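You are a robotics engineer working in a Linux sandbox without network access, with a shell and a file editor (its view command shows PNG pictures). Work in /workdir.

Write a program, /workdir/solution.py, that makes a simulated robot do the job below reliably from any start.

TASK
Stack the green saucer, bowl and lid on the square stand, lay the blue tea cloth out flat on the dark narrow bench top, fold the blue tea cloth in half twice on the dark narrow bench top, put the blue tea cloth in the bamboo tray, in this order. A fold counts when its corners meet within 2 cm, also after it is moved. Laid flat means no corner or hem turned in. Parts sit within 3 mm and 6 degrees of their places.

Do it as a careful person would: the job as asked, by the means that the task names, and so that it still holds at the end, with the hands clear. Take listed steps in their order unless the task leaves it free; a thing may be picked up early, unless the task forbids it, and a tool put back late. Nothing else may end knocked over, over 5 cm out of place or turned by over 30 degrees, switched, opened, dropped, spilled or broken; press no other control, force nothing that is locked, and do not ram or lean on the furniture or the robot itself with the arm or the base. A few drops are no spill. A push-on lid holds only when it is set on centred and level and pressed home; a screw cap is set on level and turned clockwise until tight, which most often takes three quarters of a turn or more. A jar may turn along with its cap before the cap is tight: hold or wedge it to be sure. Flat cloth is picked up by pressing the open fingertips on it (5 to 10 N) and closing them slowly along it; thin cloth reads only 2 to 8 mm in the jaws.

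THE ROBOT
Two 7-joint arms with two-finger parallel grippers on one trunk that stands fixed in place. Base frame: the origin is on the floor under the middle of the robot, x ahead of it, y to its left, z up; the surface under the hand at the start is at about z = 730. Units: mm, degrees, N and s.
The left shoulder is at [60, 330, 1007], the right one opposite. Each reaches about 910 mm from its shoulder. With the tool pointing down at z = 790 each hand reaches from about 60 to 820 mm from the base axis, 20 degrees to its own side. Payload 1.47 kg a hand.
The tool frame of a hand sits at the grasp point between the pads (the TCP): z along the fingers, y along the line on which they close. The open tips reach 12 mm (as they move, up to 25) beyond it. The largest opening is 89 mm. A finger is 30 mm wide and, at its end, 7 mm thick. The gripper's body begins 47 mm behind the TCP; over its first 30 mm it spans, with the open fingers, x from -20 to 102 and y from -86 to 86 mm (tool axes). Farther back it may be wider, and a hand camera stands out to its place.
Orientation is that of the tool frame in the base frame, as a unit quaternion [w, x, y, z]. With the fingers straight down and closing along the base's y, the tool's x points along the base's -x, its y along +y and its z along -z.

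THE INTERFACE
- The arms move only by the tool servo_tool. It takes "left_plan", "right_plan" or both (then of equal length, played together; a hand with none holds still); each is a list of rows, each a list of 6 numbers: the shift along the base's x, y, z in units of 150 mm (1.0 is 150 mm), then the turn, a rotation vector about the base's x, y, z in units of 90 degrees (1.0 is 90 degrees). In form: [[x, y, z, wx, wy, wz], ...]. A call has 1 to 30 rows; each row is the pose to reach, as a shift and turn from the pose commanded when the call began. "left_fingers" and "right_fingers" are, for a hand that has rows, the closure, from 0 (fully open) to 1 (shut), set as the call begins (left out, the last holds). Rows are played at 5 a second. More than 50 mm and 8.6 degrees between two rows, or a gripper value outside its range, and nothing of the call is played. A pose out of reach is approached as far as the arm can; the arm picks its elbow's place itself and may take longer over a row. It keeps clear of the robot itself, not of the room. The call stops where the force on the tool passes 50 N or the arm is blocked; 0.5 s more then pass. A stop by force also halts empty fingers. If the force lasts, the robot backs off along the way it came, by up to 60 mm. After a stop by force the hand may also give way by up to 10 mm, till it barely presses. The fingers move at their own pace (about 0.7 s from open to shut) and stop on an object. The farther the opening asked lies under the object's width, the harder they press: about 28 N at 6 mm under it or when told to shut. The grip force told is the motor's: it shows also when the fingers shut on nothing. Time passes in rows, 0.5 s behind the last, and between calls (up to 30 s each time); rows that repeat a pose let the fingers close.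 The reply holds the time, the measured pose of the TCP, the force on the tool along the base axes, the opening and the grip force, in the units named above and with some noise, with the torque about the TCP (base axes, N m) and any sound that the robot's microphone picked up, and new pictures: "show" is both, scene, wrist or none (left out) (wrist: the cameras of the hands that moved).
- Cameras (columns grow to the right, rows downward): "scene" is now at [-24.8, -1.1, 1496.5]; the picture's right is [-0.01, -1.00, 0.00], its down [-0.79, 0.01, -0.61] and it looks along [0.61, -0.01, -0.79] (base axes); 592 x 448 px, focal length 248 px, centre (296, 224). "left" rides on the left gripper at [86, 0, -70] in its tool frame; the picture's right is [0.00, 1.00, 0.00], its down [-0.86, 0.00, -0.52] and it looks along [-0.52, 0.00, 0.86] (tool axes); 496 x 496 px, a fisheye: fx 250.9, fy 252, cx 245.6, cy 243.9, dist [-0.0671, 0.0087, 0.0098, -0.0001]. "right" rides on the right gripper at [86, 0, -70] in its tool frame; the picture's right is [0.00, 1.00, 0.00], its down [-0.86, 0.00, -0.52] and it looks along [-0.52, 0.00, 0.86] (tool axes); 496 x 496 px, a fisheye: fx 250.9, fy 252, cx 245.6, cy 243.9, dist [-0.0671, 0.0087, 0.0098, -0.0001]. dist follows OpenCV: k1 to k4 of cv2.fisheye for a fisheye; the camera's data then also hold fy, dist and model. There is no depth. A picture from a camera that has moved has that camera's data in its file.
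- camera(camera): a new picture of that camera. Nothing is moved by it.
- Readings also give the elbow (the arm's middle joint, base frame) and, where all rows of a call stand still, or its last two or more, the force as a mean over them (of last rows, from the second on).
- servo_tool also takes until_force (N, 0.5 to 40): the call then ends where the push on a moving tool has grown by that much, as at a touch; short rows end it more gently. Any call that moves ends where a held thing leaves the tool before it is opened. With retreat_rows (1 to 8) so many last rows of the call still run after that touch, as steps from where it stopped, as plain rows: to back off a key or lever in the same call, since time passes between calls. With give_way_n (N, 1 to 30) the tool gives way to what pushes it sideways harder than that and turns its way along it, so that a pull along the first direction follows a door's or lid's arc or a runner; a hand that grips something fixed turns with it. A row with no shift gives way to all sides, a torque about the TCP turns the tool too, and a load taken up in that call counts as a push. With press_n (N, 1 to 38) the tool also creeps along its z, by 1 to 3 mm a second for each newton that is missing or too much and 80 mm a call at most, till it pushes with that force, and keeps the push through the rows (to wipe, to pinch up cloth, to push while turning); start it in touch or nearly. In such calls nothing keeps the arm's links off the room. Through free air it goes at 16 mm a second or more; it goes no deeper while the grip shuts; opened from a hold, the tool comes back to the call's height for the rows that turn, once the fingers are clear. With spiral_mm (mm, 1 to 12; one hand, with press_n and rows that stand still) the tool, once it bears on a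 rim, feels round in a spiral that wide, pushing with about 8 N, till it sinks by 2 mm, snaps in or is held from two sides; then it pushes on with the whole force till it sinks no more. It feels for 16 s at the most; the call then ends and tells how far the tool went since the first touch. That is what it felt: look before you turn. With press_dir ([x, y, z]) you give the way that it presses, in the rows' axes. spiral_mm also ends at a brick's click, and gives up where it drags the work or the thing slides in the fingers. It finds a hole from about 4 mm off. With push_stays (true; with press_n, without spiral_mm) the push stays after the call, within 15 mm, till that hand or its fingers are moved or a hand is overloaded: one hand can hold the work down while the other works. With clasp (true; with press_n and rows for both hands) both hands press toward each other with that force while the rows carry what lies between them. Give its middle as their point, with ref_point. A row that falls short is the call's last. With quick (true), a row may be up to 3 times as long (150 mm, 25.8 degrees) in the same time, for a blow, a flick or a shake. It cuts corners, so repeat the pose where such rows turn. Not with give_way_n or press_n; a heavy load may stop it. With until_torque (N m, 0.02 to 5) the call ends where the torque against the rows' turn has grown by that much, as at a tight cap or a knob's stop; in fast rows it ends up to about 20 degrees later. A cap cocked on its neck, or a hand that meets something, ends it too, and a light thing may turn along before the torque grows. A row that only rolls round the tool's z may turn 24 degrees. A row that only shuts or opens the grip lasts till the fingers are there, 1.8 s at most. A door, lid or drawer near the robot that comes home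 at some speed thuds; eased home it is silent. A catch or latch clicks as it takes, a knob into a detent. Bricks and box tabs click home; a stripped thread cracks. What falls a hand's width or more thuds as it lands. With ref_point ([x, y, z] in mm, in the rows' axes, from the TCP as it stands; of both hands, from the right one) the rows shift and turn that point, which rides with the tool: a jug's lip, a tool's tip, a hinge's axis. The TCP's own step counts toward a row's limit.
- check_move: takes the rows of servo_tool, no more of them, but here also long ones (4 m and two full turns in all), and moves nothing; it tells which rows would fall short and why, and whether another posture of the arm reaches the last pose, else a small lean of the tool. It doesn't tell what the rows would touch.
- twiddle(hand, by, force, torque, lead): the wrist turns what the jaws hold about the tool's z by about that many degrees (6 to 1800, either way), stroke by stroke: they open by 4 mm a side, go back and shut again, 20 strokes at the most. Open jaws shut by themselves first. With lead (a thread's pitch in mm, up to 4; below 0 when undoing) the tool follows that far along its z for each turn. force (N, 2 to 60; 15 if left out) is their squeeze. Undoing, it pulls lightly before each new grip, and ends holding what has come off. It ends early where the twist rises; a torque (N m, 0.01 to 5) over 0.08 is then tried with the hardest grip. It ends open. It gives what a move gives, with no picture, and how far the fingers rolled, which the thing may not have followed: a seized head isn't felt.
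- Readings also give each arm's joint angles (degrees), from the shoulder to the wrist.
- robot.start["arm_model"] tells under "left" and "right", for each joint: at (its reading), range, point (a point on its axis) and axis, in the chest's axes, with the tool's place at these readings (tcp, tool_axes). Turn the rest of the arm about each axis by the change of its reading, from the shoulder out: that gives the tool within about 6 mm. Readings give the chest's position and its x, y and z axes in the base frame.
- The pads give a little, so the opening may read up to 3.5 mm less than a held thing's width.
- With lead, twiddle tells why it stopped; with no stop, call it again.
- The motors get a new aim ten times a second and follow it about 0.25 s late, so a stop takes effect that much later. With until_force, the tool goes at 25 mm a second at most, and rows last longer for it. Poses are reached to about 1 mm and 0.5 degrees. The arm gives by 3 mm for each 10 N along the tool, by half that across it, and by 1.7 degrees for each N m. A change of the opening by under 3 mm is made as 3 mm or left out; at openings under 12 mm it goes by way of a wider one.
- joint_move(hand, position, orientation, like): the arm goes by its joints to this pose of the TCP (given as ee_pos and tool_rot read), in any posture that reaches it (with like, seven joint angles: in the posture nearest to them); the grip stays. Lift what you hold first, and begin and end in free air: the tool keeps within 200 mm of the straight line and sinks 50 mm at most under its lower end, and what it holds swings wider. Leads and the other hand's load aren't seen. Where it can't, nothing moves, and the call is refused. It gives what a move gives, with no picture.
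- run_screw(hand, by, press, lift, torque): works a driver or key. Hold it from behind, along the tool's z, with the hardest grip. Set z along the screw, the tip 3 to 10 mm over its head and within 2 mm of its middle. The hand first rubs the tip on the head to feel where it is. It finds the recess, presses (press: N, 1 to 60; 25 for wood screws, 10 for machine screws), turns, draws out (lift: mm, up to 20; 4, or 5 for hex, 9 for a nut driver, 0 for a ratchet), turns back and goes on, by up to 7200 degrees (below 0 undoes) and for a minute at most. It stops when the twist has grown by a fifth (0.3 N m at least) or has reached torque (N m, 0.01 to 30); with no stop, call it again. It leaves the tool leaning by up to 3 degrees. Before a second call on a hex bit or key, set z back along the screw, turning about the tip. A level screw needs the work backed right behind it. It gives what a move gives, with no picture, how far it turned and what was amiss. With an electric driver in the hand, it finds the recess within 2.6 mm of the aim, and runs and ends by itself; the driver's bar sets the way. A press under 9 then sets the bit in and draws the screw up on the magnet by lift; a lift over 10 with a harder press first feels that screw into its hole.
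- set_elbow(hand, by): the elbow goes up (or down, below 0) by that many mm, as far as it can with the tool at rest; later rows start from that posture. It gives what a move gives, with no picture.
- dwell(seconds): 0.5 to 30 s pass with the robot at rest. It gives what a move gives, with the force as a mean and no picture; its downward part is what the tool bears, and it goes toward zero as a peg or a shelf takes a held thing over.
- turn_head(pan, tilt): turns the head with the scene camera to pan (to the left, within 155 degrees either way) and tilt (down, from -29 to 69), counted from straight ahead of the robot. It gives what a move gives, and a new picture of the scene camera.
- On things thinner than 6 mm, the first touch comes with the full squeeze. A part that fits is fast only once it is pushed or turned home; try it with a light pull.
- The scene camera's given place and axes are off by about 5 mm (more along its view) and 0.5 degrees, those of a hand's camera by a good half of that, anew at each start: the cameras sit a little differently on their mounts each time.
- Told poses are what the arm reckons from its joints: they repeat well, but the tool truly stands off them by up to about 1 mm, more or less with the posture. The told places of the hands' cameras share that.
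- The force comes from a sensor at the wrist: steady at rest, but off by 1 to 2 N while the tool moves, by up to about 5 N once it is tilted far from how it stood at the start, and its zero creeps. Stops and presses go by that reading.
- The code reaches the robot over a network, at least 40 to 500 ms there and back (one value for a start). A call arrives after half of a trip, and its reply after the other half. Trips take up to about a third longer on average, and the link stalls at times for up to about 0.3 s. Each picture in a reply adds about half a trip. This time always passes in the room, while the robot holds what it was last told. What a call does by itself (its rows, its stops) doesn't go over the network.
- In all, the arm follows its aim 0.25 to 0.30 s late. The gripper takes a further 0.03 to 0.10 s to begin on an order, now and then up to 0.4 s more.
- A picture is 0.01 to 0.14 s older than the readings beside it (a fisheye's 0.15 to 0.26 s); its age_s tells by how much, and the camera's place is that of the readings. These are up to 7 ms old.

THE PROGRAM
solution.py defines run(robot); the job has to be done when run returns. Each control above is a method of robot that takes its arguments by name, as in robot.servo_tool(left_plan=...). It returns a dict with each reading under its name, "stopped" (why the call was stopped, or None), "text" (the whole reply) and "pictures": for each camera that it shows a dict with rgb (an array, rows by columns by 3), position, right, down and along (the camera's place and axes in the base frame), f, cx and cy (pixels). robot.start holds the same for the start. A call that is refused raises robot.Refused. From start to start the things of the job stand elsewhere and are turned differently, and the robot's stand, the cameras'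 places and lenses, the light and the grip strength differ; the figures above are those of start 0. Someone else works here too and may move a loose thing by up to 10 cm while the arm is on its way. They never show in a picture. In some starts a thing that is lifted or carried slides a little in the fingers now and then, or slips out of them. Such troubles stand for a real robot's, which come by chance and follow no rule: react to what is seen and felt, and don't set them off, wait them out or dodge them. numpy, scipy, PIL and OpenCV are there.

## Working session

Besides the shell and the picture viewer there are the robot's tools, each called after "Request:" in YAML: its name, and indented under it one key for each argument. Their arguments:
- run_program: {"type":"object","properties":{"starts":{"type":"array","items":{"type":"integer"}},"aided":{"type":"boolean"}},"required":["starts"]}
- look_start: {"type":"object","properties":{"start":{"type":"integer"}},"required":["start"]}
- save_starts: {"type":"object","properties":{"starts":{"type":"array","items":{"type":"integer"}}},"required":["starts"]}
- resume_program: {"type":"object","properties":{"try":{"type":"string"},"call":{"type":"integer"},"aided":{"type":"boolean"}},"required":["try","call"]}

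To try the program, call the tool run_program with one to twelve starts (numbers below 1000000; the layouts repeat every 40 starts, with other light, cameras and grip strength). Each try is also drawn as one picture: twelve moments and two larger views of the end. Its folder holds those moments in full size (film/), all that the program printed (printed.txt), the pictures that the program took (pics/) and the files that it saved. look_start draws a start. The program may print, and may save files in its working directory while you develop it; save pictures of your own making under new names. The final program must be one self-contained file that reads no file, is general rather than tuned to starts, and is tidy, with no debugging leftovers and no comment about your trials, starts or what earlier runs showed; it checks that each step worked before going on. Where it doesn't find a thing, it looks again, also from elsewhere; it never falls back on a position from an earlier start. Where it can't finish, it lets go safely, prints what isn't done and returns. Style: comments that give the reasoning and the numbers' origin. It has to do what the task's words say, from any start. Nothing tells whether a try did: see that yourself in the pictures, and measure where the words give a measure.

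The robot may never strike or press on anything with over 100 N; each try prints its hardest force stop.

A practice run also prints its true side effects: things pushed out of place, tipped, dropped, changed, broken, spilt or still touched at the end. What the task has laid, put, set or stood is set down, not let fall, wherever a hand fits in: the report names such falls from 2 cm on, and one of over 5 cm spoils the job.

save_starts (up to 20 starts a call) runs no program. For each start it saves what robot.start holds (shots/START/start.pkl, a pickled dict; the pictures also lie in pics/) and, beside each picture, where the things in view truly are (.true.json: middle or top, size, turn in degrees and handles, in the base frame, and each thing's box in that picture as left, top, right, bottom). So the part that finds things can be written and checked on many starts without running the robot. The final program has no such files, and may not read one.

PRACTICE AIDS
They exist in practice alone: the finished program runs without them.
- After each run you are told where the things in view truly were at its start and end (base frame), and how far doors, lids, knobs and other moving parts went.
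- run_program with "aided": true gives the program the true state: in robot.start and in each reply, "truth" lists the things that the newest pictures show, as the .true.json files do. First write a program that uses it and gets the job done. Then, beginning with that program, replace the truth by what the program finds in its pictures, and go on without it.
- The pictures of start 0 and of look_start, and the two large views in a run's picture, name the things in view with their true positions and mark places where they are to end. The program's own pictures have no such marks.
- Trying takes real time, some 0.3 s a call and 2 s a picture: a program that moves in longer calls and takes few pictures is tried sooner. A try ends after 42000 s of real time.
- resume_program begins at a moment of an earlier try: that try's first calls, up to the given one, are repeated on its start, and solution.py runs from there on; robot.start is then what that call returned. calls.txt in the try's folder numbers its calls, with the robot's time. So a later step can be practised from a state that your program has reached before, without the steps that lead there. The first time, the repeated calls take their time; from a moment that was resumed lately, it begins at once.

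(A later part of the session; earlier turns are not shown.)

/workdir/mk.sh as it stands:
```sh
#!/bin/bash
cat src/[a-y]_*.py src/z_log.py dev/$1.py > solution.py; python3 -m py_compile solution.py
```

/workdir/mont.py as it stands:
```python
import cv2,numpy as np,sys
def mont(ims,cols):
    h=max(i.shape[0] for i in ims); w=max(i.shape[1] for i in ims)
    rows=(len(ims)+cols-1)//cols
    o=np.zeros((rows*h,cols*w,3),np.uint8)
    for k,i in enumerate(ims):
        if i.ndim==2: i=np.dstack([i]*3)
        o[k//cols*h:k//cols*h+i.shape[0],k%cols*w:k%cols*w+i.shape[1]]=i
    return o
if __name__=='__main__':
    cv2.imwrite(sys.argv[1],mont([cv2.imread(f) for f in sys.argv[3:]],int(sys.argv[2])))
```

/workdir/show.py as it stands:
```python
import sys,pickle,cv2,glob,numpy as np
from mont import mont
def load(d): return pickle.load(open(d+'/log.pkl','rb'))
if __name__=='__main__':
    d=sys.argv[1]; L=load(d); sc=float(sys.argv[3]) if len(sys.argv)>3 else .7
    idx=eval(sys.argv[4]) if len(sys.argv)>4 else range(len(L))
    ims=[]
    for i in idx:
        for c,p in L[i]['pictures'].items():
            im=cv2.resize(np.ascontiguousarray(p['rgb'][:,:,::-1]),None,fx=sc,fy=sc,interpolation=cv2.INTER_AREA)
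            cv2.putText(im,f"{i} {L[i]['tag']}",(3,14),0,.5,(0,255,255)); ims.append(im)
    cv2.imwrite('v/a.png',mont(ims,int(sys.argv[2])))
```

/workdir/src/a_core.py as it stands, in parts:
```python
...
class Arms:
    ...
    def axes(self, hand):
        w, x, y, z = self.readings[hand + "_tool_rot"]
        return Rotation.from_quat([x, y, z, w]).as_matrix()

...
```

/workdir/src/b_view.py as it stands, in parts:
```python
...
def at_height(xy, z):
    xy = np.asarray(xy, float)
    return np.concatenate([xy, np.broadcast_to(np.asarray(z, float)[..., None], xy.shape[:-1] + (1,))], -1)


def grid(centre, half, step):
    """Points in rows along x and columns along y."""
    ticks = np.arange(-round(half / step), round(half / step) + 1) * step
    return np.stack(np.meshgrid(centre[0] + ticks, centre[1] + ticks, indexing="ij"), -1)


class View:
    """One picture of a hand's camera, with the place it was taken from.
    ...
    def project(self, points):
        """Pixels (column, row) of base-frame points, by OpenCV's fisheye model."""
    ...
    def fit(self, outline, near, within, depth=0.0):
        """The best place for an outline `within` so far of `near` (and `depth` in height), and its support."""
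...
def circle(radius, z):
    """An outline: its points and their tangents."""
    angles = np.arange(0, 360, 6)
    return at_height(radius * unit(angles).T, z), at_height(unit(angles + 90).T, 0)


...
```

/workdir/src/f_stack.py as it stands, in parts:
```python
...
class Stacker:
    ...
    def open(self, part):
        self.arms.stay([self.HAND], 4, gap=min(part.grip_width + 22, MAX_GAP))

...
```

Request:
run_program:
  starts: [46,47]
  aided: true

```text
start 46: the program ran to its end; ended at 167 s after 99 calls; force stops 0; side effects: none; picture: runs/031_start46/film.png
truly, at the start (base frame, mm): square brewing stand middle [621.0, 270.0, 737.0], turned 74.0 degrees; green saucer middle [609.0, 428.0, 739.0], turned 171.0 degrees; brewing bowl middle [466.0, 370.0, 753.0], turned -72.0 degrees; brewing bowl lid middle [477.0, 158.0, 743.0], turned -143.0 degrees; blue tea cloth middle [649.0, 62.0, 751.0], its own corners [[614.0, 23.0, 731.0], [609.0, 139.0, 731.0], [636.0, 106.0, 773.0], [679.0, -36.0, 731.0]], 25% lying open; dark narrow bench top top [624.0, -265.0, 730.0], turned -90.0 degrees; cloth tray top [600.0, -255.0, 735.0], turned -90.0 degrees; bamboo tray middle [600.0, -255.0, 739.0], turned -90.0 degrees; lotus bud middle [527.0, 713.0, 796.0], turned -90.0 degrees; small pink petal middle [388.0, 697.0, 769.0], turned 0.0 degrees; upper lantern storey middle [510.0, -455.0, 750.0], turned -90.0 degrees
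truly, at the end (base frame, mm): square brewing stand middle [620.0, 270.0, 737.0], turned 74.0 degrees; green saucer middle [619.0, 270.0, 748.0], turned 168.0 degrees; brewing bowl middle [620.0, 269.0, 767.0], turned -102.0 degrees; brewing bowl lid middle [619.0, 269.0, 797.0], turned -143.0 degrees; blue tea cloth middle [649.0, 62.0, 751.0], its own corners [[614.0, 23.0, 731.0], [609.0, 139.0, 731.0], [636.0, 106.0, 773.0], [679.0, -36.0, 731.0]], 25% lying open; dark narrow bench top top [624.0, -265.0, 730.0], turned -90.0 degrees; cloth tray top [600.0, -255.0, 735.0], turned -90.0 degrees; bamboo tray middle [600.0, -255.0, 739.0], turned -90.0 degrees; small pink petal middle [388.0, 697.0, 769.0], turned 0.0 degrees; lotus bud middle [527.0, 713.0, 796.0], turned -90.0 degrees
99 calls 30 pics 133

start 47: the program ran to its end; ended at 137 s after 80 calls; force stops 0; side effects: none; picture: runs/031_start47/film.png
truly, at the start (base frame, mm): square brewing stand middle [561.0, 273.0, 737.0], turned 167.0 degrees; green saucer middle [544.0, 406.0, 739.0], turned 86.0 degrees; brewing bowl middle [437.0, 424.0, 753.0], turned 61.0 degrees; brewing bowl lid middle [374.0, 246.0, 743.0], turned 68.0 degrees; blue tea cloth middle [604.0, 49.0, 749.0], its own corners [[589.0, 2.0, 731.0], [595.0, 115.0, 731.0], [607.0, 71.0, 773.0], [619.0, -70.0, 731.0]], 24% lying open; dark narrow bench top top [524.0, -265.0, 730.0], turned -90.0 degrees; cloth tray top [500.0, -255.0, 735.0], turned -90.0 degrees; bamboo tray middle [500.0, -255.0, 739.0], turned -90.0 degrees; upper lantern storey middle [410.0, -455.0, 750.0], turned -90.0 degrees; large lantern roof middle [535.0, -500.0, 753.0], turned -90.0 degrees; lotus bud middle [427.0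, 713.0, 796.0], turned -90.0 degrees
truly, at the end (base frame, mm): square brewing stand middle [561.0, 273.0, 737.0], turned 167.0 degrees; green saucer middle [561.0, 274.0, 748.0], turned 46.0 degrees; brewing bowl middle [561.0, 273.0, 767.0], turned 61.0 degrees; brewing bowl lid middle [561.0, 274.0, 797.0], turned 68.0 degrees; blue tea cloth middle [604.0, 49.0, 749.0], its own corners [[589.0, 2.0, 731.0], [595.0, 115.0, 731.0], [607.0, 71.0, 773.0], [619.0, -70.0, 731.0]], 24% lying open; dark narrow bench top top [524.0, -265.0, 730.0], turned -90.0 degrees; cloth tray top [500.0, -255.0, 735.0], turned -90.0 degrees; bamboo tray middle [500.0, -255.0, 739.0], turned -90.0 degrees; lotus bud middle [427.0, 713.0, 796.0], turned -90.0 degrees; small pink petal middle [288.0, 697.0, 769.0], turned 0.0 degrees; small pink petal middle [358.0, 731.0, 769.0], turned 0.0 degrees
80 calls 24 pics 104
```

```bash
cd /workdir; cat runs/031_start46/dev.txt | cut -c1-120; cat > tv.py <<'EOF'
import sys,glob,pickle,cv2,numpy as np,time
from mont import mont
from show import load
for f in sorted(glob.glob('src/[a-y]_*.py')): exec(open(f).read())
np.set_printoptions(precision=1,suppress=True,linewidth=200)
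dprint=print
def pic(e): return list(e['pictures'].values())[0]
class Top:
    def __init__(s,v,c,half,step=1.,z=731.,gain=1.3):
        s.P=at_height(grid(c,half,step),z); s.step=step
        pix=v.project(s.P).astype(np.float32); rgb=cv2.remap(v.rgb,pix[...,0],pix[...,1],cv2.INTER_LINEAR)
        s.im=np.ascontiguousarray(np.clip(rgb*gain,0,255).astype(np.uint8)[::-1,::-1,::-1])
    def px(s,p):
        c=(np.asarray(p)[:2]-s.P[0,0,:2])/s.step; n=s.P.shape[0]-1
        return (int(round(n-c[1])),int(round(n-c[0])))
    def dot(s,p,col=(0,0,255),r=3,t=''):
        cv2.circle(s.im,s.px(p),r,col,1)
        if t: cv2.putText(s.im,t,s.px(p),0,.4,col)
    def line(s,a,b,col=(0,255,0)): cv2.line(s.im,s.px(a),s.px(b),col,1)
    def text(s,t): cv2.putText(s.im,t,(3,14),0,.5,(0,255,255))
def gray(a,lo=0,hi=1): return np.ascontiguousarray(np.clip((a*1.-lo)/(hi-lo)*255,0,255).astype(np.uint8)[::-1,::-1])
def offset_of(L,hand):
    name,ol=('square brewing stand',stand_outline) if hand=='left' else ('bamboo tray',tray_outline)
    vs=[e for e in L if e['tag']=='survey' and hand in e['pictures'] and name in e['truth']]
    vs=[e for e in vs if e['state'][hand+'_ee_pos'][2]<940][:2]
    S=vs[0]['truth'][name]; near=np.r_[S['centre'][:2],730.]
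    views=[View(pic(e)) for e in vs]; fits=[v.fit(ol(S['yaw']),near,10,9)[0]-near for v in views]
    return np.linalg.lstsq(np.vstack([np.c_[np.eye(3)[:,:2],-v.axes.T] for v in views]),np.concatenate(fits),rcond=None)[0][2:]
EOF
cat > t10.py <<'EOF'
from tv import *
ims=[]
for d in ['027_start0','027_start14','030_start27','030_start32','031_start46','031_start47']:
    L=load('runs/'+d); off=offset_of(L,'right')
    for e in [e for e in L if e['tag']=='heap'][1:]:
        c=e['truth']['blue tea cloth']; t=Top(View(pic(e),off),c['centre'],155,.8); t.text(d)
        for i,p in enumerate(c['own_corners']): t.dot(p,t=str(i)+('^%d'%(p[2]-730) if p[2]>734 else ''))
        ims.append(t.im)
cv2.imwrite('v/a.png',mont(ims,4))
EOF
python3 t10.py
```

```text
offset {'left': array([-1.7,  3.1,  1.4]), 'right': array([ 0.2,  2.7, -4.3])} wall 8.0 t 49
   hover err [-0.9 -2.5  0.5] 0.69
   stand err [-2.1 -2.1] 0.51
   HAND green saucer rel err along 0.6 across -1.2 z -0.4 tilt 0.7 0.65 slid [-1.5  0.1  0.1]
   down -0.2
   stand err [-2.3 -2.4] 0.64
   check [-0.2 -0.8  9. ] 0.69
green saucer TRUE off [-1. -1.] 0 [739.0, 758.0] t 71
   stand err [-2.3 -2.5] 0.60
   HAND bowl rel err along 0.9 across -1.6 z -0.3 tilt 0.2 0.67 slid [ 0.5 -0.5  0.1]
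   down -0.3
   stand err [-2.4 -2.7] 0.60
   check [-1.5  1.4 14. ] 0.77
   stand err [-1.6 -2.4] 0.60
   HAND bowl rel err along 2.2 across -1.1 z -1.4 tilt 0.5 0.66 slid [-2.7 -0.   2.2]
   down -1.5
   stand err [-1.9 -2.6] 0.60
   check [-0.3 -0.9 14. ] 0.77
bowl TRUE off [ 0. -1.] 0 [744.0, 791.0] t 120
   stand err [-1.9 -2. ] 0.60
   HAND lid rel err along 0.8 across -1.2 z 0.9 tilt 1.2 0.62 slid [ 0.6  0.4 -1.4]
   down 0.9
   stand err [-1.8 -2.2] 0.60
   check [-0.7 -1.1 54. ] 0.74
lid TRUE off [-1. -1.] 0 [784.0, 810.0] t 145
```

View /workdir/v/a.png

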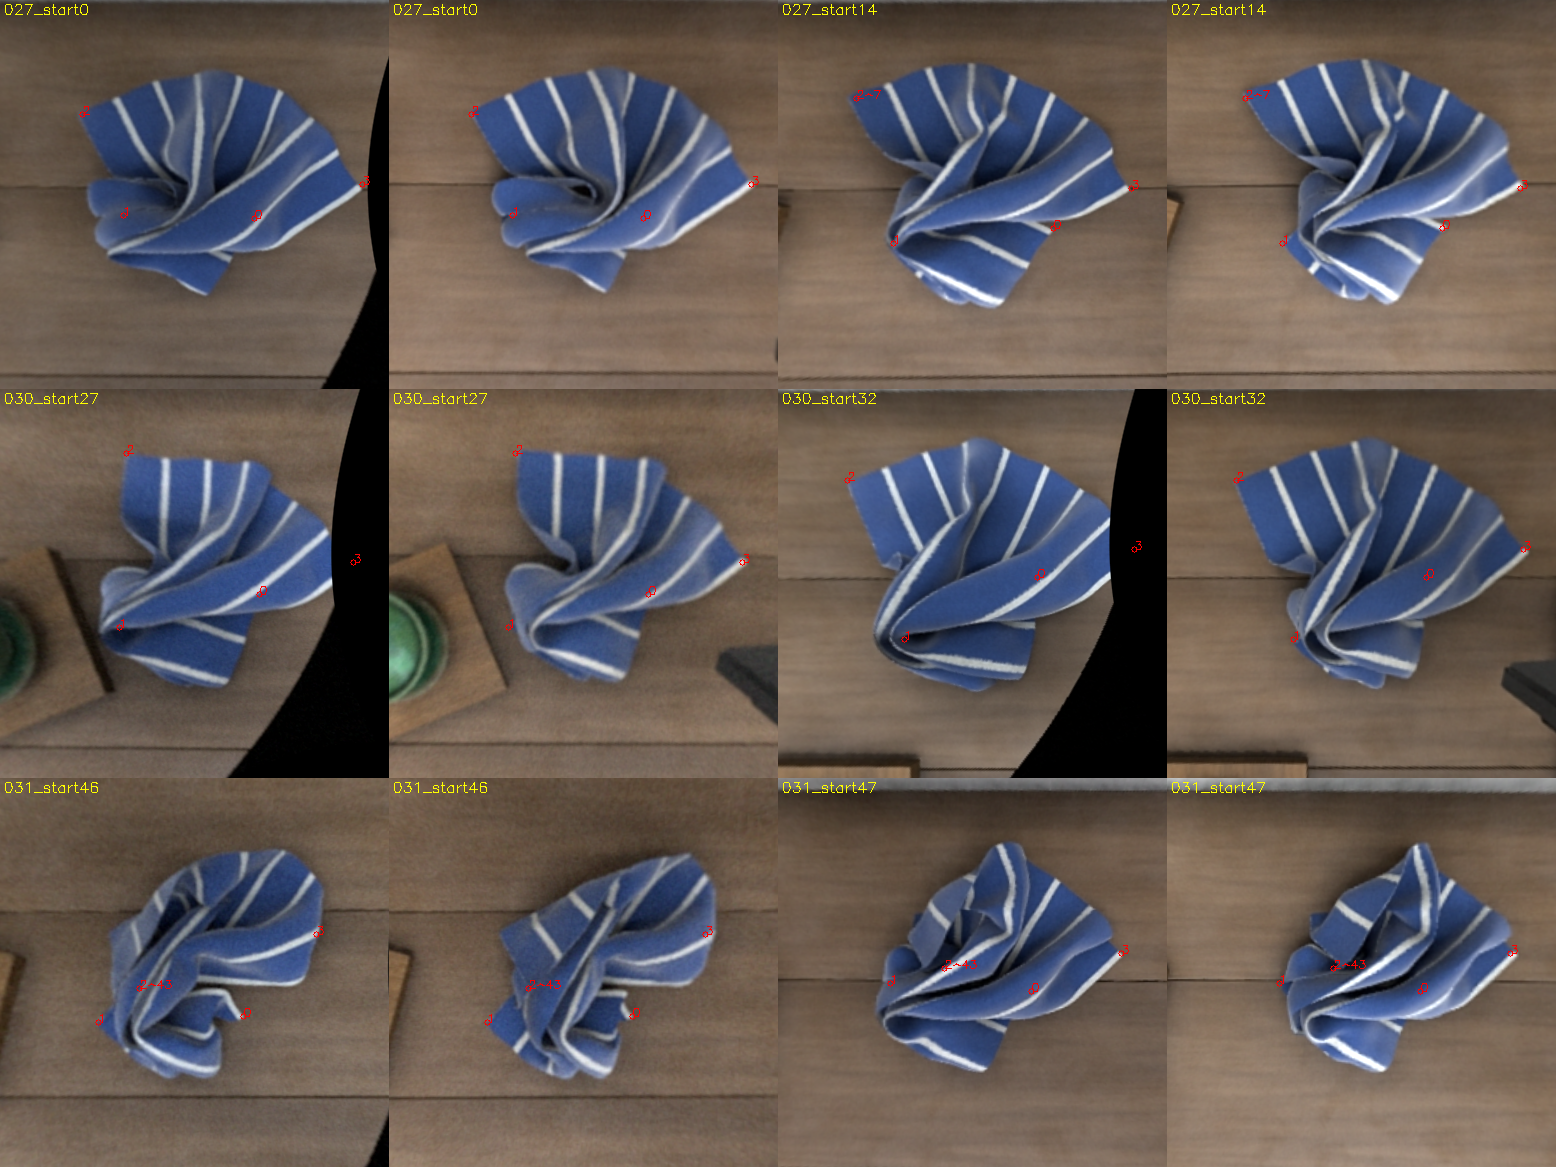

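```bash
cd /workdir && wc -l src/* && cat src/a_core.py src/b_view.py
```

```text
  188 src/a_core.py
  121 src/b_view.py
  128 src/c_find.py
  140 src/e_bench.py
  196 src/f_stack.py
   50 src/z_log.py
  823 total
"""Stack a tea set, then spread, fold and put away a tea cloth.

Lengths are in mm, angles in degrees and forces in N, all in the base frame.
"""
from typing import NamedTuple

import cv2
import numpy as np
from scipy import ndimage
from scipy.optimize import least_squares, minimize
from scipy.spatial.transform import Rotation

HANDS = ("left", "right")
SIDE = {"left": 1, "right": -1}
SHOULDER = {"left": np.array([60.0, 330.0]), "right": np.array([60.0, -330.0])}
BENCH_Z = 730.0
BENCH_DEPTH = 447.0         # from the front edge to the wall behind
MAX_GAP = 89.0
TIP = 25.0                  # nearly shut fingertips end this far beyond the TCP
CAMERA = (86.0, 0.0, -70.0)  # in the tool frame
UPRIGHT_REACH = 700.0       # from the shoulder with the tool upright: 649 of arm + 76 of wrist, less a reserve
WRIST_HEIGHT = 272.0        # from the fingertips back to the wrist's bend


class Failed(Exception):
    """A step could not be done; the message says which and why."""


def unit(angle):
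    """Level unit vector at this bearing."""
    return np.array([np.cos(np.radians(angle)), np.sin(np.radians(angle))])


def bearing(vector):
    return float(np.degrees(np.arctan2(vector[1], vector[0])))


def wrap(angle, period=360.0):
    return (angle + period / 2) % period - period / 2


def norm(vector):
    return np.linalg.norm(vector, axis=-1)


# ---------------------------------------------------------------- moving the arms

def pose(xy, z, yaw, lean=(0.0, 0.0)):
    """A hand's pose: the point between the fingertips, the yaw and the lean.

    At yaw 0 the jaws close along y and the camera is on the robot's side. Yaw
    is not wrapped, so a move turns the way that the last joint allows. Lean is
    a level vector: where the fingers point, and by how many degrees.
    """
    return np.array([xy[0], xy[1], z, yaw, lean[0], lean[1]], float)


def raised(p, by):
    return p + [0, 0, by, 0, 0, 0]


def axes_of(p):
    """The tool's axes, as columns, at this pose."""
    turn = Rotation.from_rotvec([p[5], -p[4], 0], degrees=True) * Rotation.from_euler("z", p[3], degrees=True)
    return turn.as_matrix() @ np.diag([-1.0, 1.0, -1.0])


def tcp_of(p):
    return p[:3] - TIP * axes_of(p)[:, 2]


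def yaw_range(hand, xy):
    """Yaws that the last joint allows: all but those that point the camera at the shoulder."""
    out = bearing(np.asarray(xy) - SHOULDER[hand])
    return (out + 12, out + 348) if hand == "left" else (out - 348, out - 12)


def lean_to_reach(hand, xy, z=BENCH_Z):
    """The least outward lean that brings this point into reach."""
    out = np.asarray(xy) - SHOULDER[hand]
    # A raised wrist leaves less of the arm's 649 mm for the level reach.
    lost = 649 - np.sqrt(max(649 ** 2 - (z + WRIST_HEIGHT - 1007) ** 2, 0))
    missing = max(norm(out) + lost - UPRIGHT_REACH, 0)
    return out / norm(out) * np.degrees(np.arcsin(min(missing / (WRIST_HEIGHT - 25), 0.6)))


def within_reach(hand, p):
    """The pose, leaned outward as much more as it takes to reach it."""
    need = lean_to_reach(hand, p[:2], p[2])
    if not need.any():
        return p
    out = need / norm(need)
    return pose(p, p[2], p[3], p[4:] + out * max(norm(need) - p[4:] @ out, 0))


class Arms:
    """Moves the hands through lists of poses and keeps the newest readings."""

    def __init__(self, robot):
        self.robot = robot
        self.readings = dict(robot.start)
        self.at = {}
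        for hand in HANDS:
            # The last joint's sign tells at which end of its range the hand starts.
            wound = self.readings[hand + "_joint angles"][6] > 0
            self.at[hand] = pose((0, 0), 0, 360.0 * SIDE[hand] * wound)
            self.sync(hand)

    def gap(self, hand):
        return self.readings[hand + "_finger_gap"]

    def push(self, hand):
        """Upward force on the tool."""
        return self.readings[hand + "_contact_force"][2]

    def axes(self, hand):
        w, x, y, z = self.readings[hand + "_tool_rot"]
        return Rotation.from_quat([x, y, z, w]).as_matrix()

    def measured(self, hand):
        axes = self.axes(hand)
        level = axes[:2, 2]
        lean = level / max(norm(level), 1e-9) * np.degrees(np.arccos(np.clip(-axes[2, 2], -1, 1)))
        upright = Rotation.from_rotvec([lean[1], -lean[0], 0], degrees=True).inv().as_matrix() @ axes
        yaw = self.at[hand][3] + wrap(bearing(-upright[:2, 0]) - self.at[hand][3])
        tip = np.array(self.readings[hand + "_ee_pos"]) + TIP * axes[:, 2]
        return pose(tip, tip[2], yaw, lean)

    def sync(self, hand):
        self.at[hand] = self.measured(hand)

    def _rows(self, ways, step):
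        """Cut the ways into rows within the limits of 50 mm and 8.6 degrees, the hands in step."""
        rows = {hand: [] for hand in ways}
        last = {hand: self.at[hand] for hand in ways}
        for targets in zip(*ways.values()):
            count = 1
            for hand, target in zip(ways, targets):
                change = target - last[hand]
                turn = abs(change[3]) + norm(change[4:])
                count = max(count, np.ceil(norm(change[:3]) / step), np.ceil(turn / 8.2))
            for hand, target in zip(ways, targets):
                rows[hand] += list(np.linspace(last[hand], target, int(count) + 1)[1:])
                last[hand] = target
        return rows

    def _plan(self, hand, rows):
        origin, axes = tcp_of(self.at[hand]), axes_of(self.at[hand])
        return [[*((tcp_of(p) - origin) / 150).tolist(),
                 *(Rotation.from_matrix(axes_of(p) @ axes.T).as_rotvec(degrees=True) / 90).tolist()] for p in rows]

    def move(self, ways, step=40.0, gap=None, hold=0, **options):
        """Play {hand: [poses]} at `step` mm a row. Returns why it ended early, or None."""
        rows = self._rows(ways, step)
        rows = {hand: r + r[-1:] * hold for hand, r in rows.items()}
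        while any(rows.values()):
            # A rotation vector can't tell a turn of over half a circle, so long turns take more calls.
            count = min(sum(abs(p[3] - self.at[hand][3]) < 150 for p in r[:30]) for hand, r in rows.items())
            call = dict(options)
            for hand in rows:
                call[hand + "_plan"] = self._plan(hand, rows[hand][:count])
                if gap is not None:
                    call[hand + "_fingers"] = float(np.clip(1 - gap / MAX_GAP, 0, 1))
            reply = self.robot.servo_tool(**call)
            self.readings.update(reply)
            gap = None
            trouble = reply["stopped"] or ("out of reach" if "out of reach" in reply["text"] else None)
            for hand in rows:
                self.at[hand], rows[hand] = rows[hand][count - 1], rows[hand][count:]
                if trouble or "press_n" in options:
                    self.sync(hand)
            if trouble:
                return trouble
        return None

    def go(self, hand, *poses, **options):
        return self.move({hand: list(poses)}, **options)

    def stay(self, hands, rows, **options):
        return self.move({hand: [self.at[hand]] for hand in hands}, hold=rows - 1, **options)

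    def settle_posture(self, hand, target, like):
        """Go to a pose by the joints, so that all later moves begin from a known elbow and wrist."""
        x, y, z, w = Rotation.from_matrix(axes_of(target)).as_quat()
        self.readings.update(self.robot.joint_move(
            hand=hand, position=tcp_of(target).tolist(), orientation=[w, x, y, z], like=like))
        self.at[hand] = target
        self.sync(hand)


# ---------------------------------------------------------------- pictures

def tints(rgb):
    """Brightness, ln(R/G) and ln(B/G). Shade and exposure hardly change the two ratios."""
    r, g, b = np.moveaxis(np.log(cv2.GaussianBlur(rgb, (0, 0), 1.0) + 4), -1, 0)
    return (r + g + b) / 3, r - g, b - g


def at_height(xy, z):
    xy = np.asarray(xy, float)
    return np.concatenate([xy, np.broadcast_to(np.asarray(z, float)[..., None], xy.shape[:-1] + (1,))], -1)


def grid(centre, half, step):
    """Points in rows along x and columns along y."""
    ticks = np.arange(-round(half / step), round(half / step) + 1) * step
    return np.stack(np.meshgrid(centre[0] + ticks, centre[1] + ticks, indexing="ij"), -1)


class View:
    """One picture of a hand's camera, with the place it was taken from.

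    `offset` is how far the camera sits off its told place, along its own axes.
    """

    def __init__(self, picture, offset=(0.0, 0.0, 0.0)):
        self.picture = picture
        self.axes = np.array([picture["right"], picture["down"], picture["along"]], float)
        self.place = np.array(picture["position"], float) + np.asarray(offset) @ self.axes
        # The gripper's white body fills the foot of the picture and shows the colour cast.
        rgb = np.asarray(picture["rgb"], np.float32)
        white = np.median(rgb[440:470, 200:300].reshape(-1, 3), axis=0)
        self.rgb = rgb * (white.mean() / white)
        self.light, self.red, self.blue = tints(self.rgb)
        # Edges as complex numbers: twice the normal's direction, and a size that levels off toward 1.
        # Wood's grain is mostly in the brightness, so a change of hue counts for more.
        slopes = [np.dot([1j, 1], np.stack(np.gradient(c), 1)) for c in (self.light, 2.5 * self.red, 2.5 * self.blue)]
        size = np.sqrt(sum(np.abs(s) ** 2 for s in slopes)) + 1e-6
        self.edges = sum(s ** 2 for s in slopes) / (size * (size + 0.06))

    def project(self, points):
        """Pixels (column, row) of base-frame points, by OpenCV's fisheye model."""
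        pic = self.picture
        ray = (np.asarray(points, float) - self.place) @ self.axes.T
        across = np.maximum(norm(ray[..., :2]), 1e-9)
        angle = np.arctan2(across, ray[..., 2])
        bent = np.minimum(angle, 1.3)   # the polynomial means nothing outside the picture
        scale = angle * np.polyval([*pic["dist"][::-1], 1.0], bent ** 2) / across
        return np.stack([pic["cx"] + pic["f"] * ray[..., 0] * scale, pic["cy"] + pic["fy"] * ray[..., 1] * scale], -1)

    def sample(self, image, points):
        pixels = self.project(points)
        return ndimage.map_coordinates(image, [pixels[..., 1], pixels[..., 0]], order=1)

    def sees(self, points):
        """Whether points lie within the lens's circle and above row 280, where the fingers begin."""
        pixels = self.project(points)
        return (norm(pixels - 246) < 262) & (pixels.min(-1) > 1) & (pixels[..., 0] < 494) & (pixels[..., 1] < 280)

    def support(self, outline, places):
        """How well an outline runs along the picture's edges, from -1 to 1, at each of these places."""
        points, tangents = outline
        points = np.asarray(places, float)[..., None, :] + points
        pixels = self.project(points)
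        along = (self.project(points + tangents) - pixels) @ [1, 1j]
        edges = ndimage.map_coordinates(self.edges, [pixels[..., 1], pixels[..., 0]], order=1)
        return -np.real(edges * np.conj(along / np.abs(along)) ** 2).mean(-1)

    def fit(self, outline, near, within, depth=0.0):
        """The best place for an outline `within` so far of `near` (and `depth` in height), and its support."""
        step = max(norm(near - self.place) / 160, 1.1)    # a pixel and a half: finer than an edge is wide
        places = np.vstack([at_height(grid(near, within, step).reshape(-1, 2), near[2] + dz)
                            for dz in np.linspace(-depth, depth, 2 * int(depth / step) + 1)])
        best = places[np.argmax(self.support(outline, places))]
        free = np.eye(3)[:3 if depth else 2]
        shift, support = climb(lambda s: self.support(outline, best + s @ free), np.full(len(free), step))
        return best + shift @ free, support

    def fit_tilted(self, outline, near):
        """Like `fit`, for a thing that may be tilted about its outline's middle: place, degrees of tilt, support."""
        middle = outline[0].mean(axis=0)

        def turned(tilt):
            turn = Rotation.from_rotvec([*tilt, 0], degrees=True)
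            return turn.apply(outline[0] - middle) + middle, turn.apply(outline[1])

        best = near, 0.0, -1.0
        for tilt in [np.zeros(2), *(10 * unit(np.arange(0, 360, 60)).T)]:
            place = self.fit(turned(tilt), near, 10, depth=6)[0]
            change, support = climb(lambda c: self.support(turned(tilt + c[3:]), place + c[:3]), [1, 1, 1, 3, 3])
            if support > best[2] and abs(place[2] + change[2] - near[2]) < 12:
                best = place + change[:3], norm(tilt + change[3:]), support
            if support > 0.63:      # as good as a true fit gets
                break
        return best


def climb(score, steps):
    """The change of some parameters, from zero, that gives the nearest peak of a score; and that peak."""
    simplex = np.vstack([np.zeros(len(steps)), np.diag(steps)])
    found = minimize(lambda change: -score(change), simplex[0], method="Nelder-Mead",
                     options={"initial_simplex": simplex, "xatol": 0.03, "fatol": 1e-4})
    return found.x, -found.fun


def circle(radius, z):
    """An outline: its points and their tangents."""
    angles = np.arange(0, 360, 6)
    return at_height(radius * unit(angles).T, z), at_height(unit(angles + 90).T, 0)


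def square(width, yaw, z):
    sides = np.repeat(yaw + np.arange(0, 360, 90), 30)
    along = np.tile(np.linspace(-0.42, 0.42, 30), 4)    # short of the corners, which may be rounded
    return at_height(width * (unit(sides) / 2 + along * unit(sides + 90)).T, z), at_height(unit(sides + 90).T, 0)


def joined(*outlines):
    return tuple(np.concatenate(column) for column in zip(*outlines))
```

```bash
cd /workdir && cat src/c_find.py src/e_bench.py
```

```text
# ---------------------------------------------------------------- finding the rigid things

class Part(NamedTuple):
    """A round part. Heights count from its foot."""
    name: str
    rings: tuple        # (radius, height) of the circles that show from above, the widest first
    height: float
    red: tuple          # range of its glaze's ln(R/G); the bench has about +0.2
    grip_height: float  # of the TCP: the pads on the rim or the knob, the fingertips off the seat
    grip_width: float
    seat: float         # of its foot above the bench, once it is stacked
    lip: float          # seen aslant in the fingers, its thick lip makes it look this much too far away

    @property
    def radius(self):
        return self.rings[0][0]

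    @property
    def outline(self):
        return joined(*(circle(*ring) for ring in self.rings))


PARTS = (Part("green saucer", ((40.2, 18.5), (34.3, 18.5), (18.2, 10)), 19, (-0.7, -0.33), 23.5, 80, 9, 0.9),
         Part("bowl", ((36.2, 47), (27.3, 39.5)), 47, (-0.32, -0.08), 40, 72, 14, 1.8),
         Part("lid", ((30.2, 2), (9, 24.5)), 26, (-0.55, -0.2), 42, 18, 54, 0.4))
STAND_WIDTH, STAND_HEIGHT, RECESS_RADIUS = 120.0, 14.0, 24.0
TRAY_WIDTH, TRAY_HEIGHT, TRAY_FLOOR = 190.0, 18.0, 5.0


class Square(NamedTuple):
    """Where the stand or the tray is: the middle of its foot, and its yaw."""
    place: np.ndarray
    yaw: float


def stand_outline(yaw):
    return joined(square(STAND_WIDTH, yaw, STAND_HEIGHT), circle(RECESS_RADIUS, STAND_HEIGHT))


def tray_outline(yaw):
    return square(TRAY_WIDTH, yaw, TRAY_HEIGHT)


def find_wall(view):
    """The x at which the bench's brown ends at the grey wall, or None."""
    xs = np.arange(50.0, 1200.0)
    points = np.stack(np.meshgrid(xs, view.place[1] + np.arange(-80, 81, 4), [BENCH_Z], indexing="ij"), -1)
    brown = np.cumsum((view.sample(view.red - view.blue, points) > 0.15).mean(axis=(1, 2)))
    ends = np.arange(int(BENCH_DEPTH), len(xs) - 30)
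    before = (brown[ends] - brown[ends - int(BENCH_DEPTH)]) / BENCH_DEPTH
    behind = (brown[ends + 30] - brown[ends]) / 30
    best = np.argmax(before - behind)
    return xs[ends[best]] if before[best] - behind[best] > 0.45 else None


def bench_points(view, wall, z, step):
    """A grid at height z under the camera, and which of its points are over the bench and in view."""
    points = at_height(grid((wall - BENCH_DEPTH / 2, view.place[1]), 320, step), z)
    return points, view.sees(points) & (np.abs(points[..., 0] - wall + BENCH_DEPTH / 2) < BENCH_DEPTH / 2)


def blobs(mask, points, least, most):
    """The points of each patch whose area lies in this range."""
    cell = (points[1, 0, 0] - points[0, 0, 0]) ** 2
    labels, count = ndimage.label(ndimage.binary_fill_holes(ndimage.binary_opening(mask)))
    areas = np.bincount(labels.ravel()) * cell
    return [points[labels == i] for i in range(1, count + 1) if least < areas[i] < most]


def fit_square(view, outline_at, near, yaws, within):
    """The best Square near a place, of these yaws and then refined, and its support."""
    places = at_height(grid(near, within, 1.5).reshape(-1, 2), BENCH_Z)
    supports = np.array([view.support(outline_at(yaw), places) for yaw in yaws])
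    yaw, place = (values[i] for values, i in zip((yaws, places), np.unravel_index(supports.argmax(), supports.shape)))
    change, support = climb(lambda c: view.support(outline_at(yaw + c[2]), place + [c[0], c[1], 0]), [1.0, 1.0, 1.0])
    return Square(place + [change[0], change[1], 0], yaw + change[2]), support


def find_stand(view, wall):
    """The stand's wood is much like the bench's, so it is found by its recess and then by its sides."""
    points, free = bench_points(view, wall, BENCH_Z, 2.0)
    free &= view.sample(view.red - view.blue, points + [0, 0, STAND_HEIGHT]) > 0.3
    rings = np.zeros(free.shape)
    rings[free] = view.support(tuple(part[::2] for part in circle(RECESS_RADIUS, STAND_HEIGHT)), points[free])
    peaks = np.flatnonzero((rings == ndimage.maximum_filter(rings, 15)) & (rings > 0.12))
    fits = [fit_square(view, stand_outline, points.reshape(-1, 3)[i], np.arange(0, 90, 2.0), 1.5)
            for i in peaks[np.argsort(-rings.flat[peaks])[:4]]]
    return best_of(fits, 0.3)


def find_tray(view, wall):
    """The tray is a square patch of wood that is much brighter and yellower than the bench."""
    points, free = bench_points(view, wall, BENCH_Z + TRAY_HEIGHT, 2.0)
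    yellow = view.sample(view.light - 2 * view.blue, points)
    fits = []
    for patch in blobs(free & (yellow > np.percentile(yellow[free], 30) + 0.4), points, 12000, 45000):
        centre, _, yaw = cv2.minAreaRect(patch[:, :2].astype(np.float32))
        fits.append(fit_square(view, tray_outline, centre, yaw + np.arange(-2, 2.1), 6))
    return best_of(fits, 0.45)


def glazed(view, part, place):
    """Whether the part's green is seen at this place."""
    inside = place + np.vstack([circle(share * part.radius, part.rings[0][1])[0] for share in (0.5, 0.7)])
    return view.sees(inside).all() and part.red[0] < np.median(view.sample(view.red, inside)) < part.red[1]


def find_part(view, wall, part, stand):
    """Where a part's foot is, or None: on the bench, or else on the stand, where it may sit askew."""
    points, free = bench_points(view, wall, BENCH_Z + part.rings[0][1], 2.0)
    green = free & (view.sample(view.red, points) < -0.02) & (view.sample(view.blue, points) < 0.02)
    area = np.pi * part.radius ** 2
    fits = [view.fit(part.outline, np.append(patch.mean(0)[:2], BENCH_Z), 16)
            for patch in blobs(green, points, 0.35 * area, 1.7 * area)]
    # A part's own outline has a support of 0.63 or more, and that of another part seldom over 0.55.
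    found = best_of([fit for fit in fits if glazed(view, part, fit[0]) and norm(fit[0] - stand) > 70], 0.55)
    if found is None:
        starts = (view.fit(part.outline, stand + [0, 0, z], 60)[0] for z in (part.seat, STAND_HEIGHT))
        fits = [view.fit_tilted(part.outline, start)[::2] for start in starts]
        found = best_of([fit for fit in fits if glazed(view, part, fit[0]) and fit[0][2] > BENCH_Z + 3], 0.55)
    return found


def best_of(fits, least):
    found, support = max(fits, key=lambda fit: fit[1], default=(None, 0))
    return found if support > least else None


# ---------------------------------------------------------------- working over the bench

class Bench:
    """The arms, their cameras, and what has been found on the bench so far."""

    TRAVEL_Z = 850.0        # fingertips clear the finished stack (810) and the heap of cloth

    def __init__(self, robot):
        self.robot = robot
        self.arms = Arms(robot)
        self.offset = {hand: np.zeros(3) for hand in HANDS}
        self.wall = np.inf
        self.stand = self.tray = None
        self.parts = {}

    @property
    def edge(self):
        return self.wall - BENCH_DEPTH

    # ---- keeping clear

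    def room(self, hand, p, gap=MAX_GAP, ignore=None):
        """The least margin in mm that a pose leaves to the wall, the tea set and the ends of the arm's ranges."""
        finger = gap / 2
        hull = np.array([(x, side * y, z) for side in (-1, 1) for x, y, z in (
            (-15, finger + 8, 20), (15, finger + 8, 20), (0, finger + 22, -20),       # fingers
            (-20, 86, -47), (-20, 0, -47), (40, 86, -47), (102, 86, -47), (102, 0, -47),   # body
            (115, 30, -90), (-50, 30, -130))])                                        # camera, wrist
        points = tcp_of(p) + hull @ axes_of(p).T
        margins = [self.wall - points[:, 0].max()]
        for part, place in self.parts.items():
            if part is not ignore:
                margins.append(np.maximum(norm(points[:, :2] - place[:2]) - part.radius,
                                          points[:, 2] - place[2] - part.height).min())
        low, high = yaw_range(hand, p[:2])
        # Three mm for a degree: the joint's end may be neared, the furniture may not.
        margins.append(20 + 3 * min(p[3] - low, high - p[3]))
        return min(margins)

    def best_yaw(self, hand, poses_at, liked, **options):
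        """The yaw nearest to `liked` of those at which all of poses_at(yaw) have room."""
        def worth(yaw):
            return min(25, *(self.room(hand, p, **options) for p in poses_at(yaw))) - abs(yaw - liked) / 100
        return max(SIDE[hand] * np.arange(-40.0, 400.0, 5.0), key=worth)

    def travel(self, hand, target, z=TRAVEL_Z, **options):
        """Go to a pose at height z or above; the hand turns only where it is well off the wall."""
        here = self.arms.at[hand]
        z = max(z, min(here[2], target[2]))
        ends = [raised(p, max(z - p[2], 0)) for p in (here, target)]
        if abs(target[3] - here[3]) > 10:
            back = [p - [max(p[0] - self.wall + 150, 0), 0, 0, 0, 0, 0] for p in ends]
            ends[1:1] = back
        way = [within_reach(hand, p) for p in ends] + [target]
        trouble = self.arms.go(hand, *way, hold=1, **options)
        if trouble == "out of reach":
            trouble = self.arms.go(hand, *way[-2:], hold=1)
        return trouble

    def park(self, hand):
        self.travel(hand, pose((360, 360 * SIDE[hand]), 980, 90 * SIDE[hand]), gap=MAX_GAP)

    # ---- looking

    def picture(self, hand):
        return View(self.robot.camera(camera=hand)["pictures"][hand], self.offset[hand])

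    def look(self, hand, xy, z, yaw=None, ahead=10):
        """A picture of a place from fingertip height z. The view is freest 10 degrees ahead of straight down."""
        past = CAMERA[0] - np.tan(np.radians(ahead)) * (z + TIP - CAMERA[2] - BENCH_Z)

        def poses_at(yaw):
            return [within_reach(hand, pose(np.asarray(xy[:2]) + unit(yaw) * past, z, yaw))]

        yaw = self.best_yaw(hand, poses_at, self.arms.at[hand][3] if yaw is None else yaw)
        self.travel(hand, poses_at(yaw)[0])
        return self.picture(hand)

    def search(self, hand, name, find, near=None):
        """Look for a thing where it was, and then from above all along the hand's side of the bench."""
        lookouts = [(min(self.wall - 240, 660), SIDE[hand] * y) for y in (280, 420, 140, 0, 560)]
        for xy in ([] if near is None else [near]) + lookouts:
            found = find(self.look(hand, xy, 940, 90 * SIDE[hand]))
            if found is not None:
                return found
        raise Failed(f"the {name} was not found")

    def calibrate(self, hand, thing, outline_at, z):
        """Measure the camera's offset on a square thing, and return where that is.

        From opposite yaws a sideways offset shifts the thing opposite ways, and
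        an offset in height changes its size.
        """
        views, seen = [], []
        first = self.arms.at[hand][3]
        for yaw in sorted((90 * SIDE[hand], 270 * SIDE[hand]), key=lambda yaw: abs(yaw - first)):
            views.append(self.look(hand, thing.place, z, yaw))
            place, support = views[-1].fit(outline_at(thing.yaw), thing.place, 10, depth=9)
            if support < 0.4:
                return None
            seen.append(place - thing.place)
        terms = np.vstack([np.hstack([np.eye(3)[:, :2], -view.axes.T]) for view in views])
        solution = np.linalg.lstsq(terms, np.concatenate(seen), rcond=None)[0]
        self.offset[hand] = self.offset[hand] + solution[2:]
        return Square(thing.place + [solution[0], solution[1], 0], thing.yaw)

    def measure(self, hand, name, find, outline_at, z):
        """Find a square thing and calibrate on it; start over if it is moved meanwhile."""
        for _ in range(3):
            thing = self.calibrate(hand, self.search(hand, name, lambda view: find(view, self.wall)), outline_at, z)
            if thing is not None:
                return thing
        raise Failed(f"the {name} could not be measured")

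    def survey(self):
        """Bring the arms into a known posture and find the bench, the tray, the stand and the parts."""
        self.arms.move({hand: [pose((350, 280 * SIDE[hand]), 1000, self.arms.at[hand][3])] for hand in HANDS})
        for hand in HANDS:
            # Elbow up and wrist unflipped: from here the whole bench is reached without a change of posture.
            self.arms.settle_posture(hand, pose((380, 330 * SIDE[hand]), 1000, 90 * SIDE[hand]),
                                     like=[20, -20, -20, 120, -10, 75, -90])
        wall = find_wall(self.picture("left")) or find_wall(self.picture("right")) \
            or find_wall(self.look("left", (420, 150), 960))
        if wall is None:
            raise Failed("the bench was not found")
        self.wall = wall
        self.tray = self.measure("right", "tray", find_tray, tray_outline, 900)
        self.wall = find_wall(self.picture("right")) or wall
        self.park("right")
        self.stand = self.measure("left", "stand", find_stand, stand_outline, 850)
        view = self.look("left", (self.wall - 240, self.stand.place[1] + 110), 940, 90)
        for part in PARTS:
            place = find_part(view, self.wall, part, self.stand.place)
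            self.parts[part] = self.search_part(part) if place is None else place

    def search_part(self, part):
        return self.search("left", part.name, lambda view: find_part(view, self.wall, part, self.stand.place),
                           self.parts.get(part))
```

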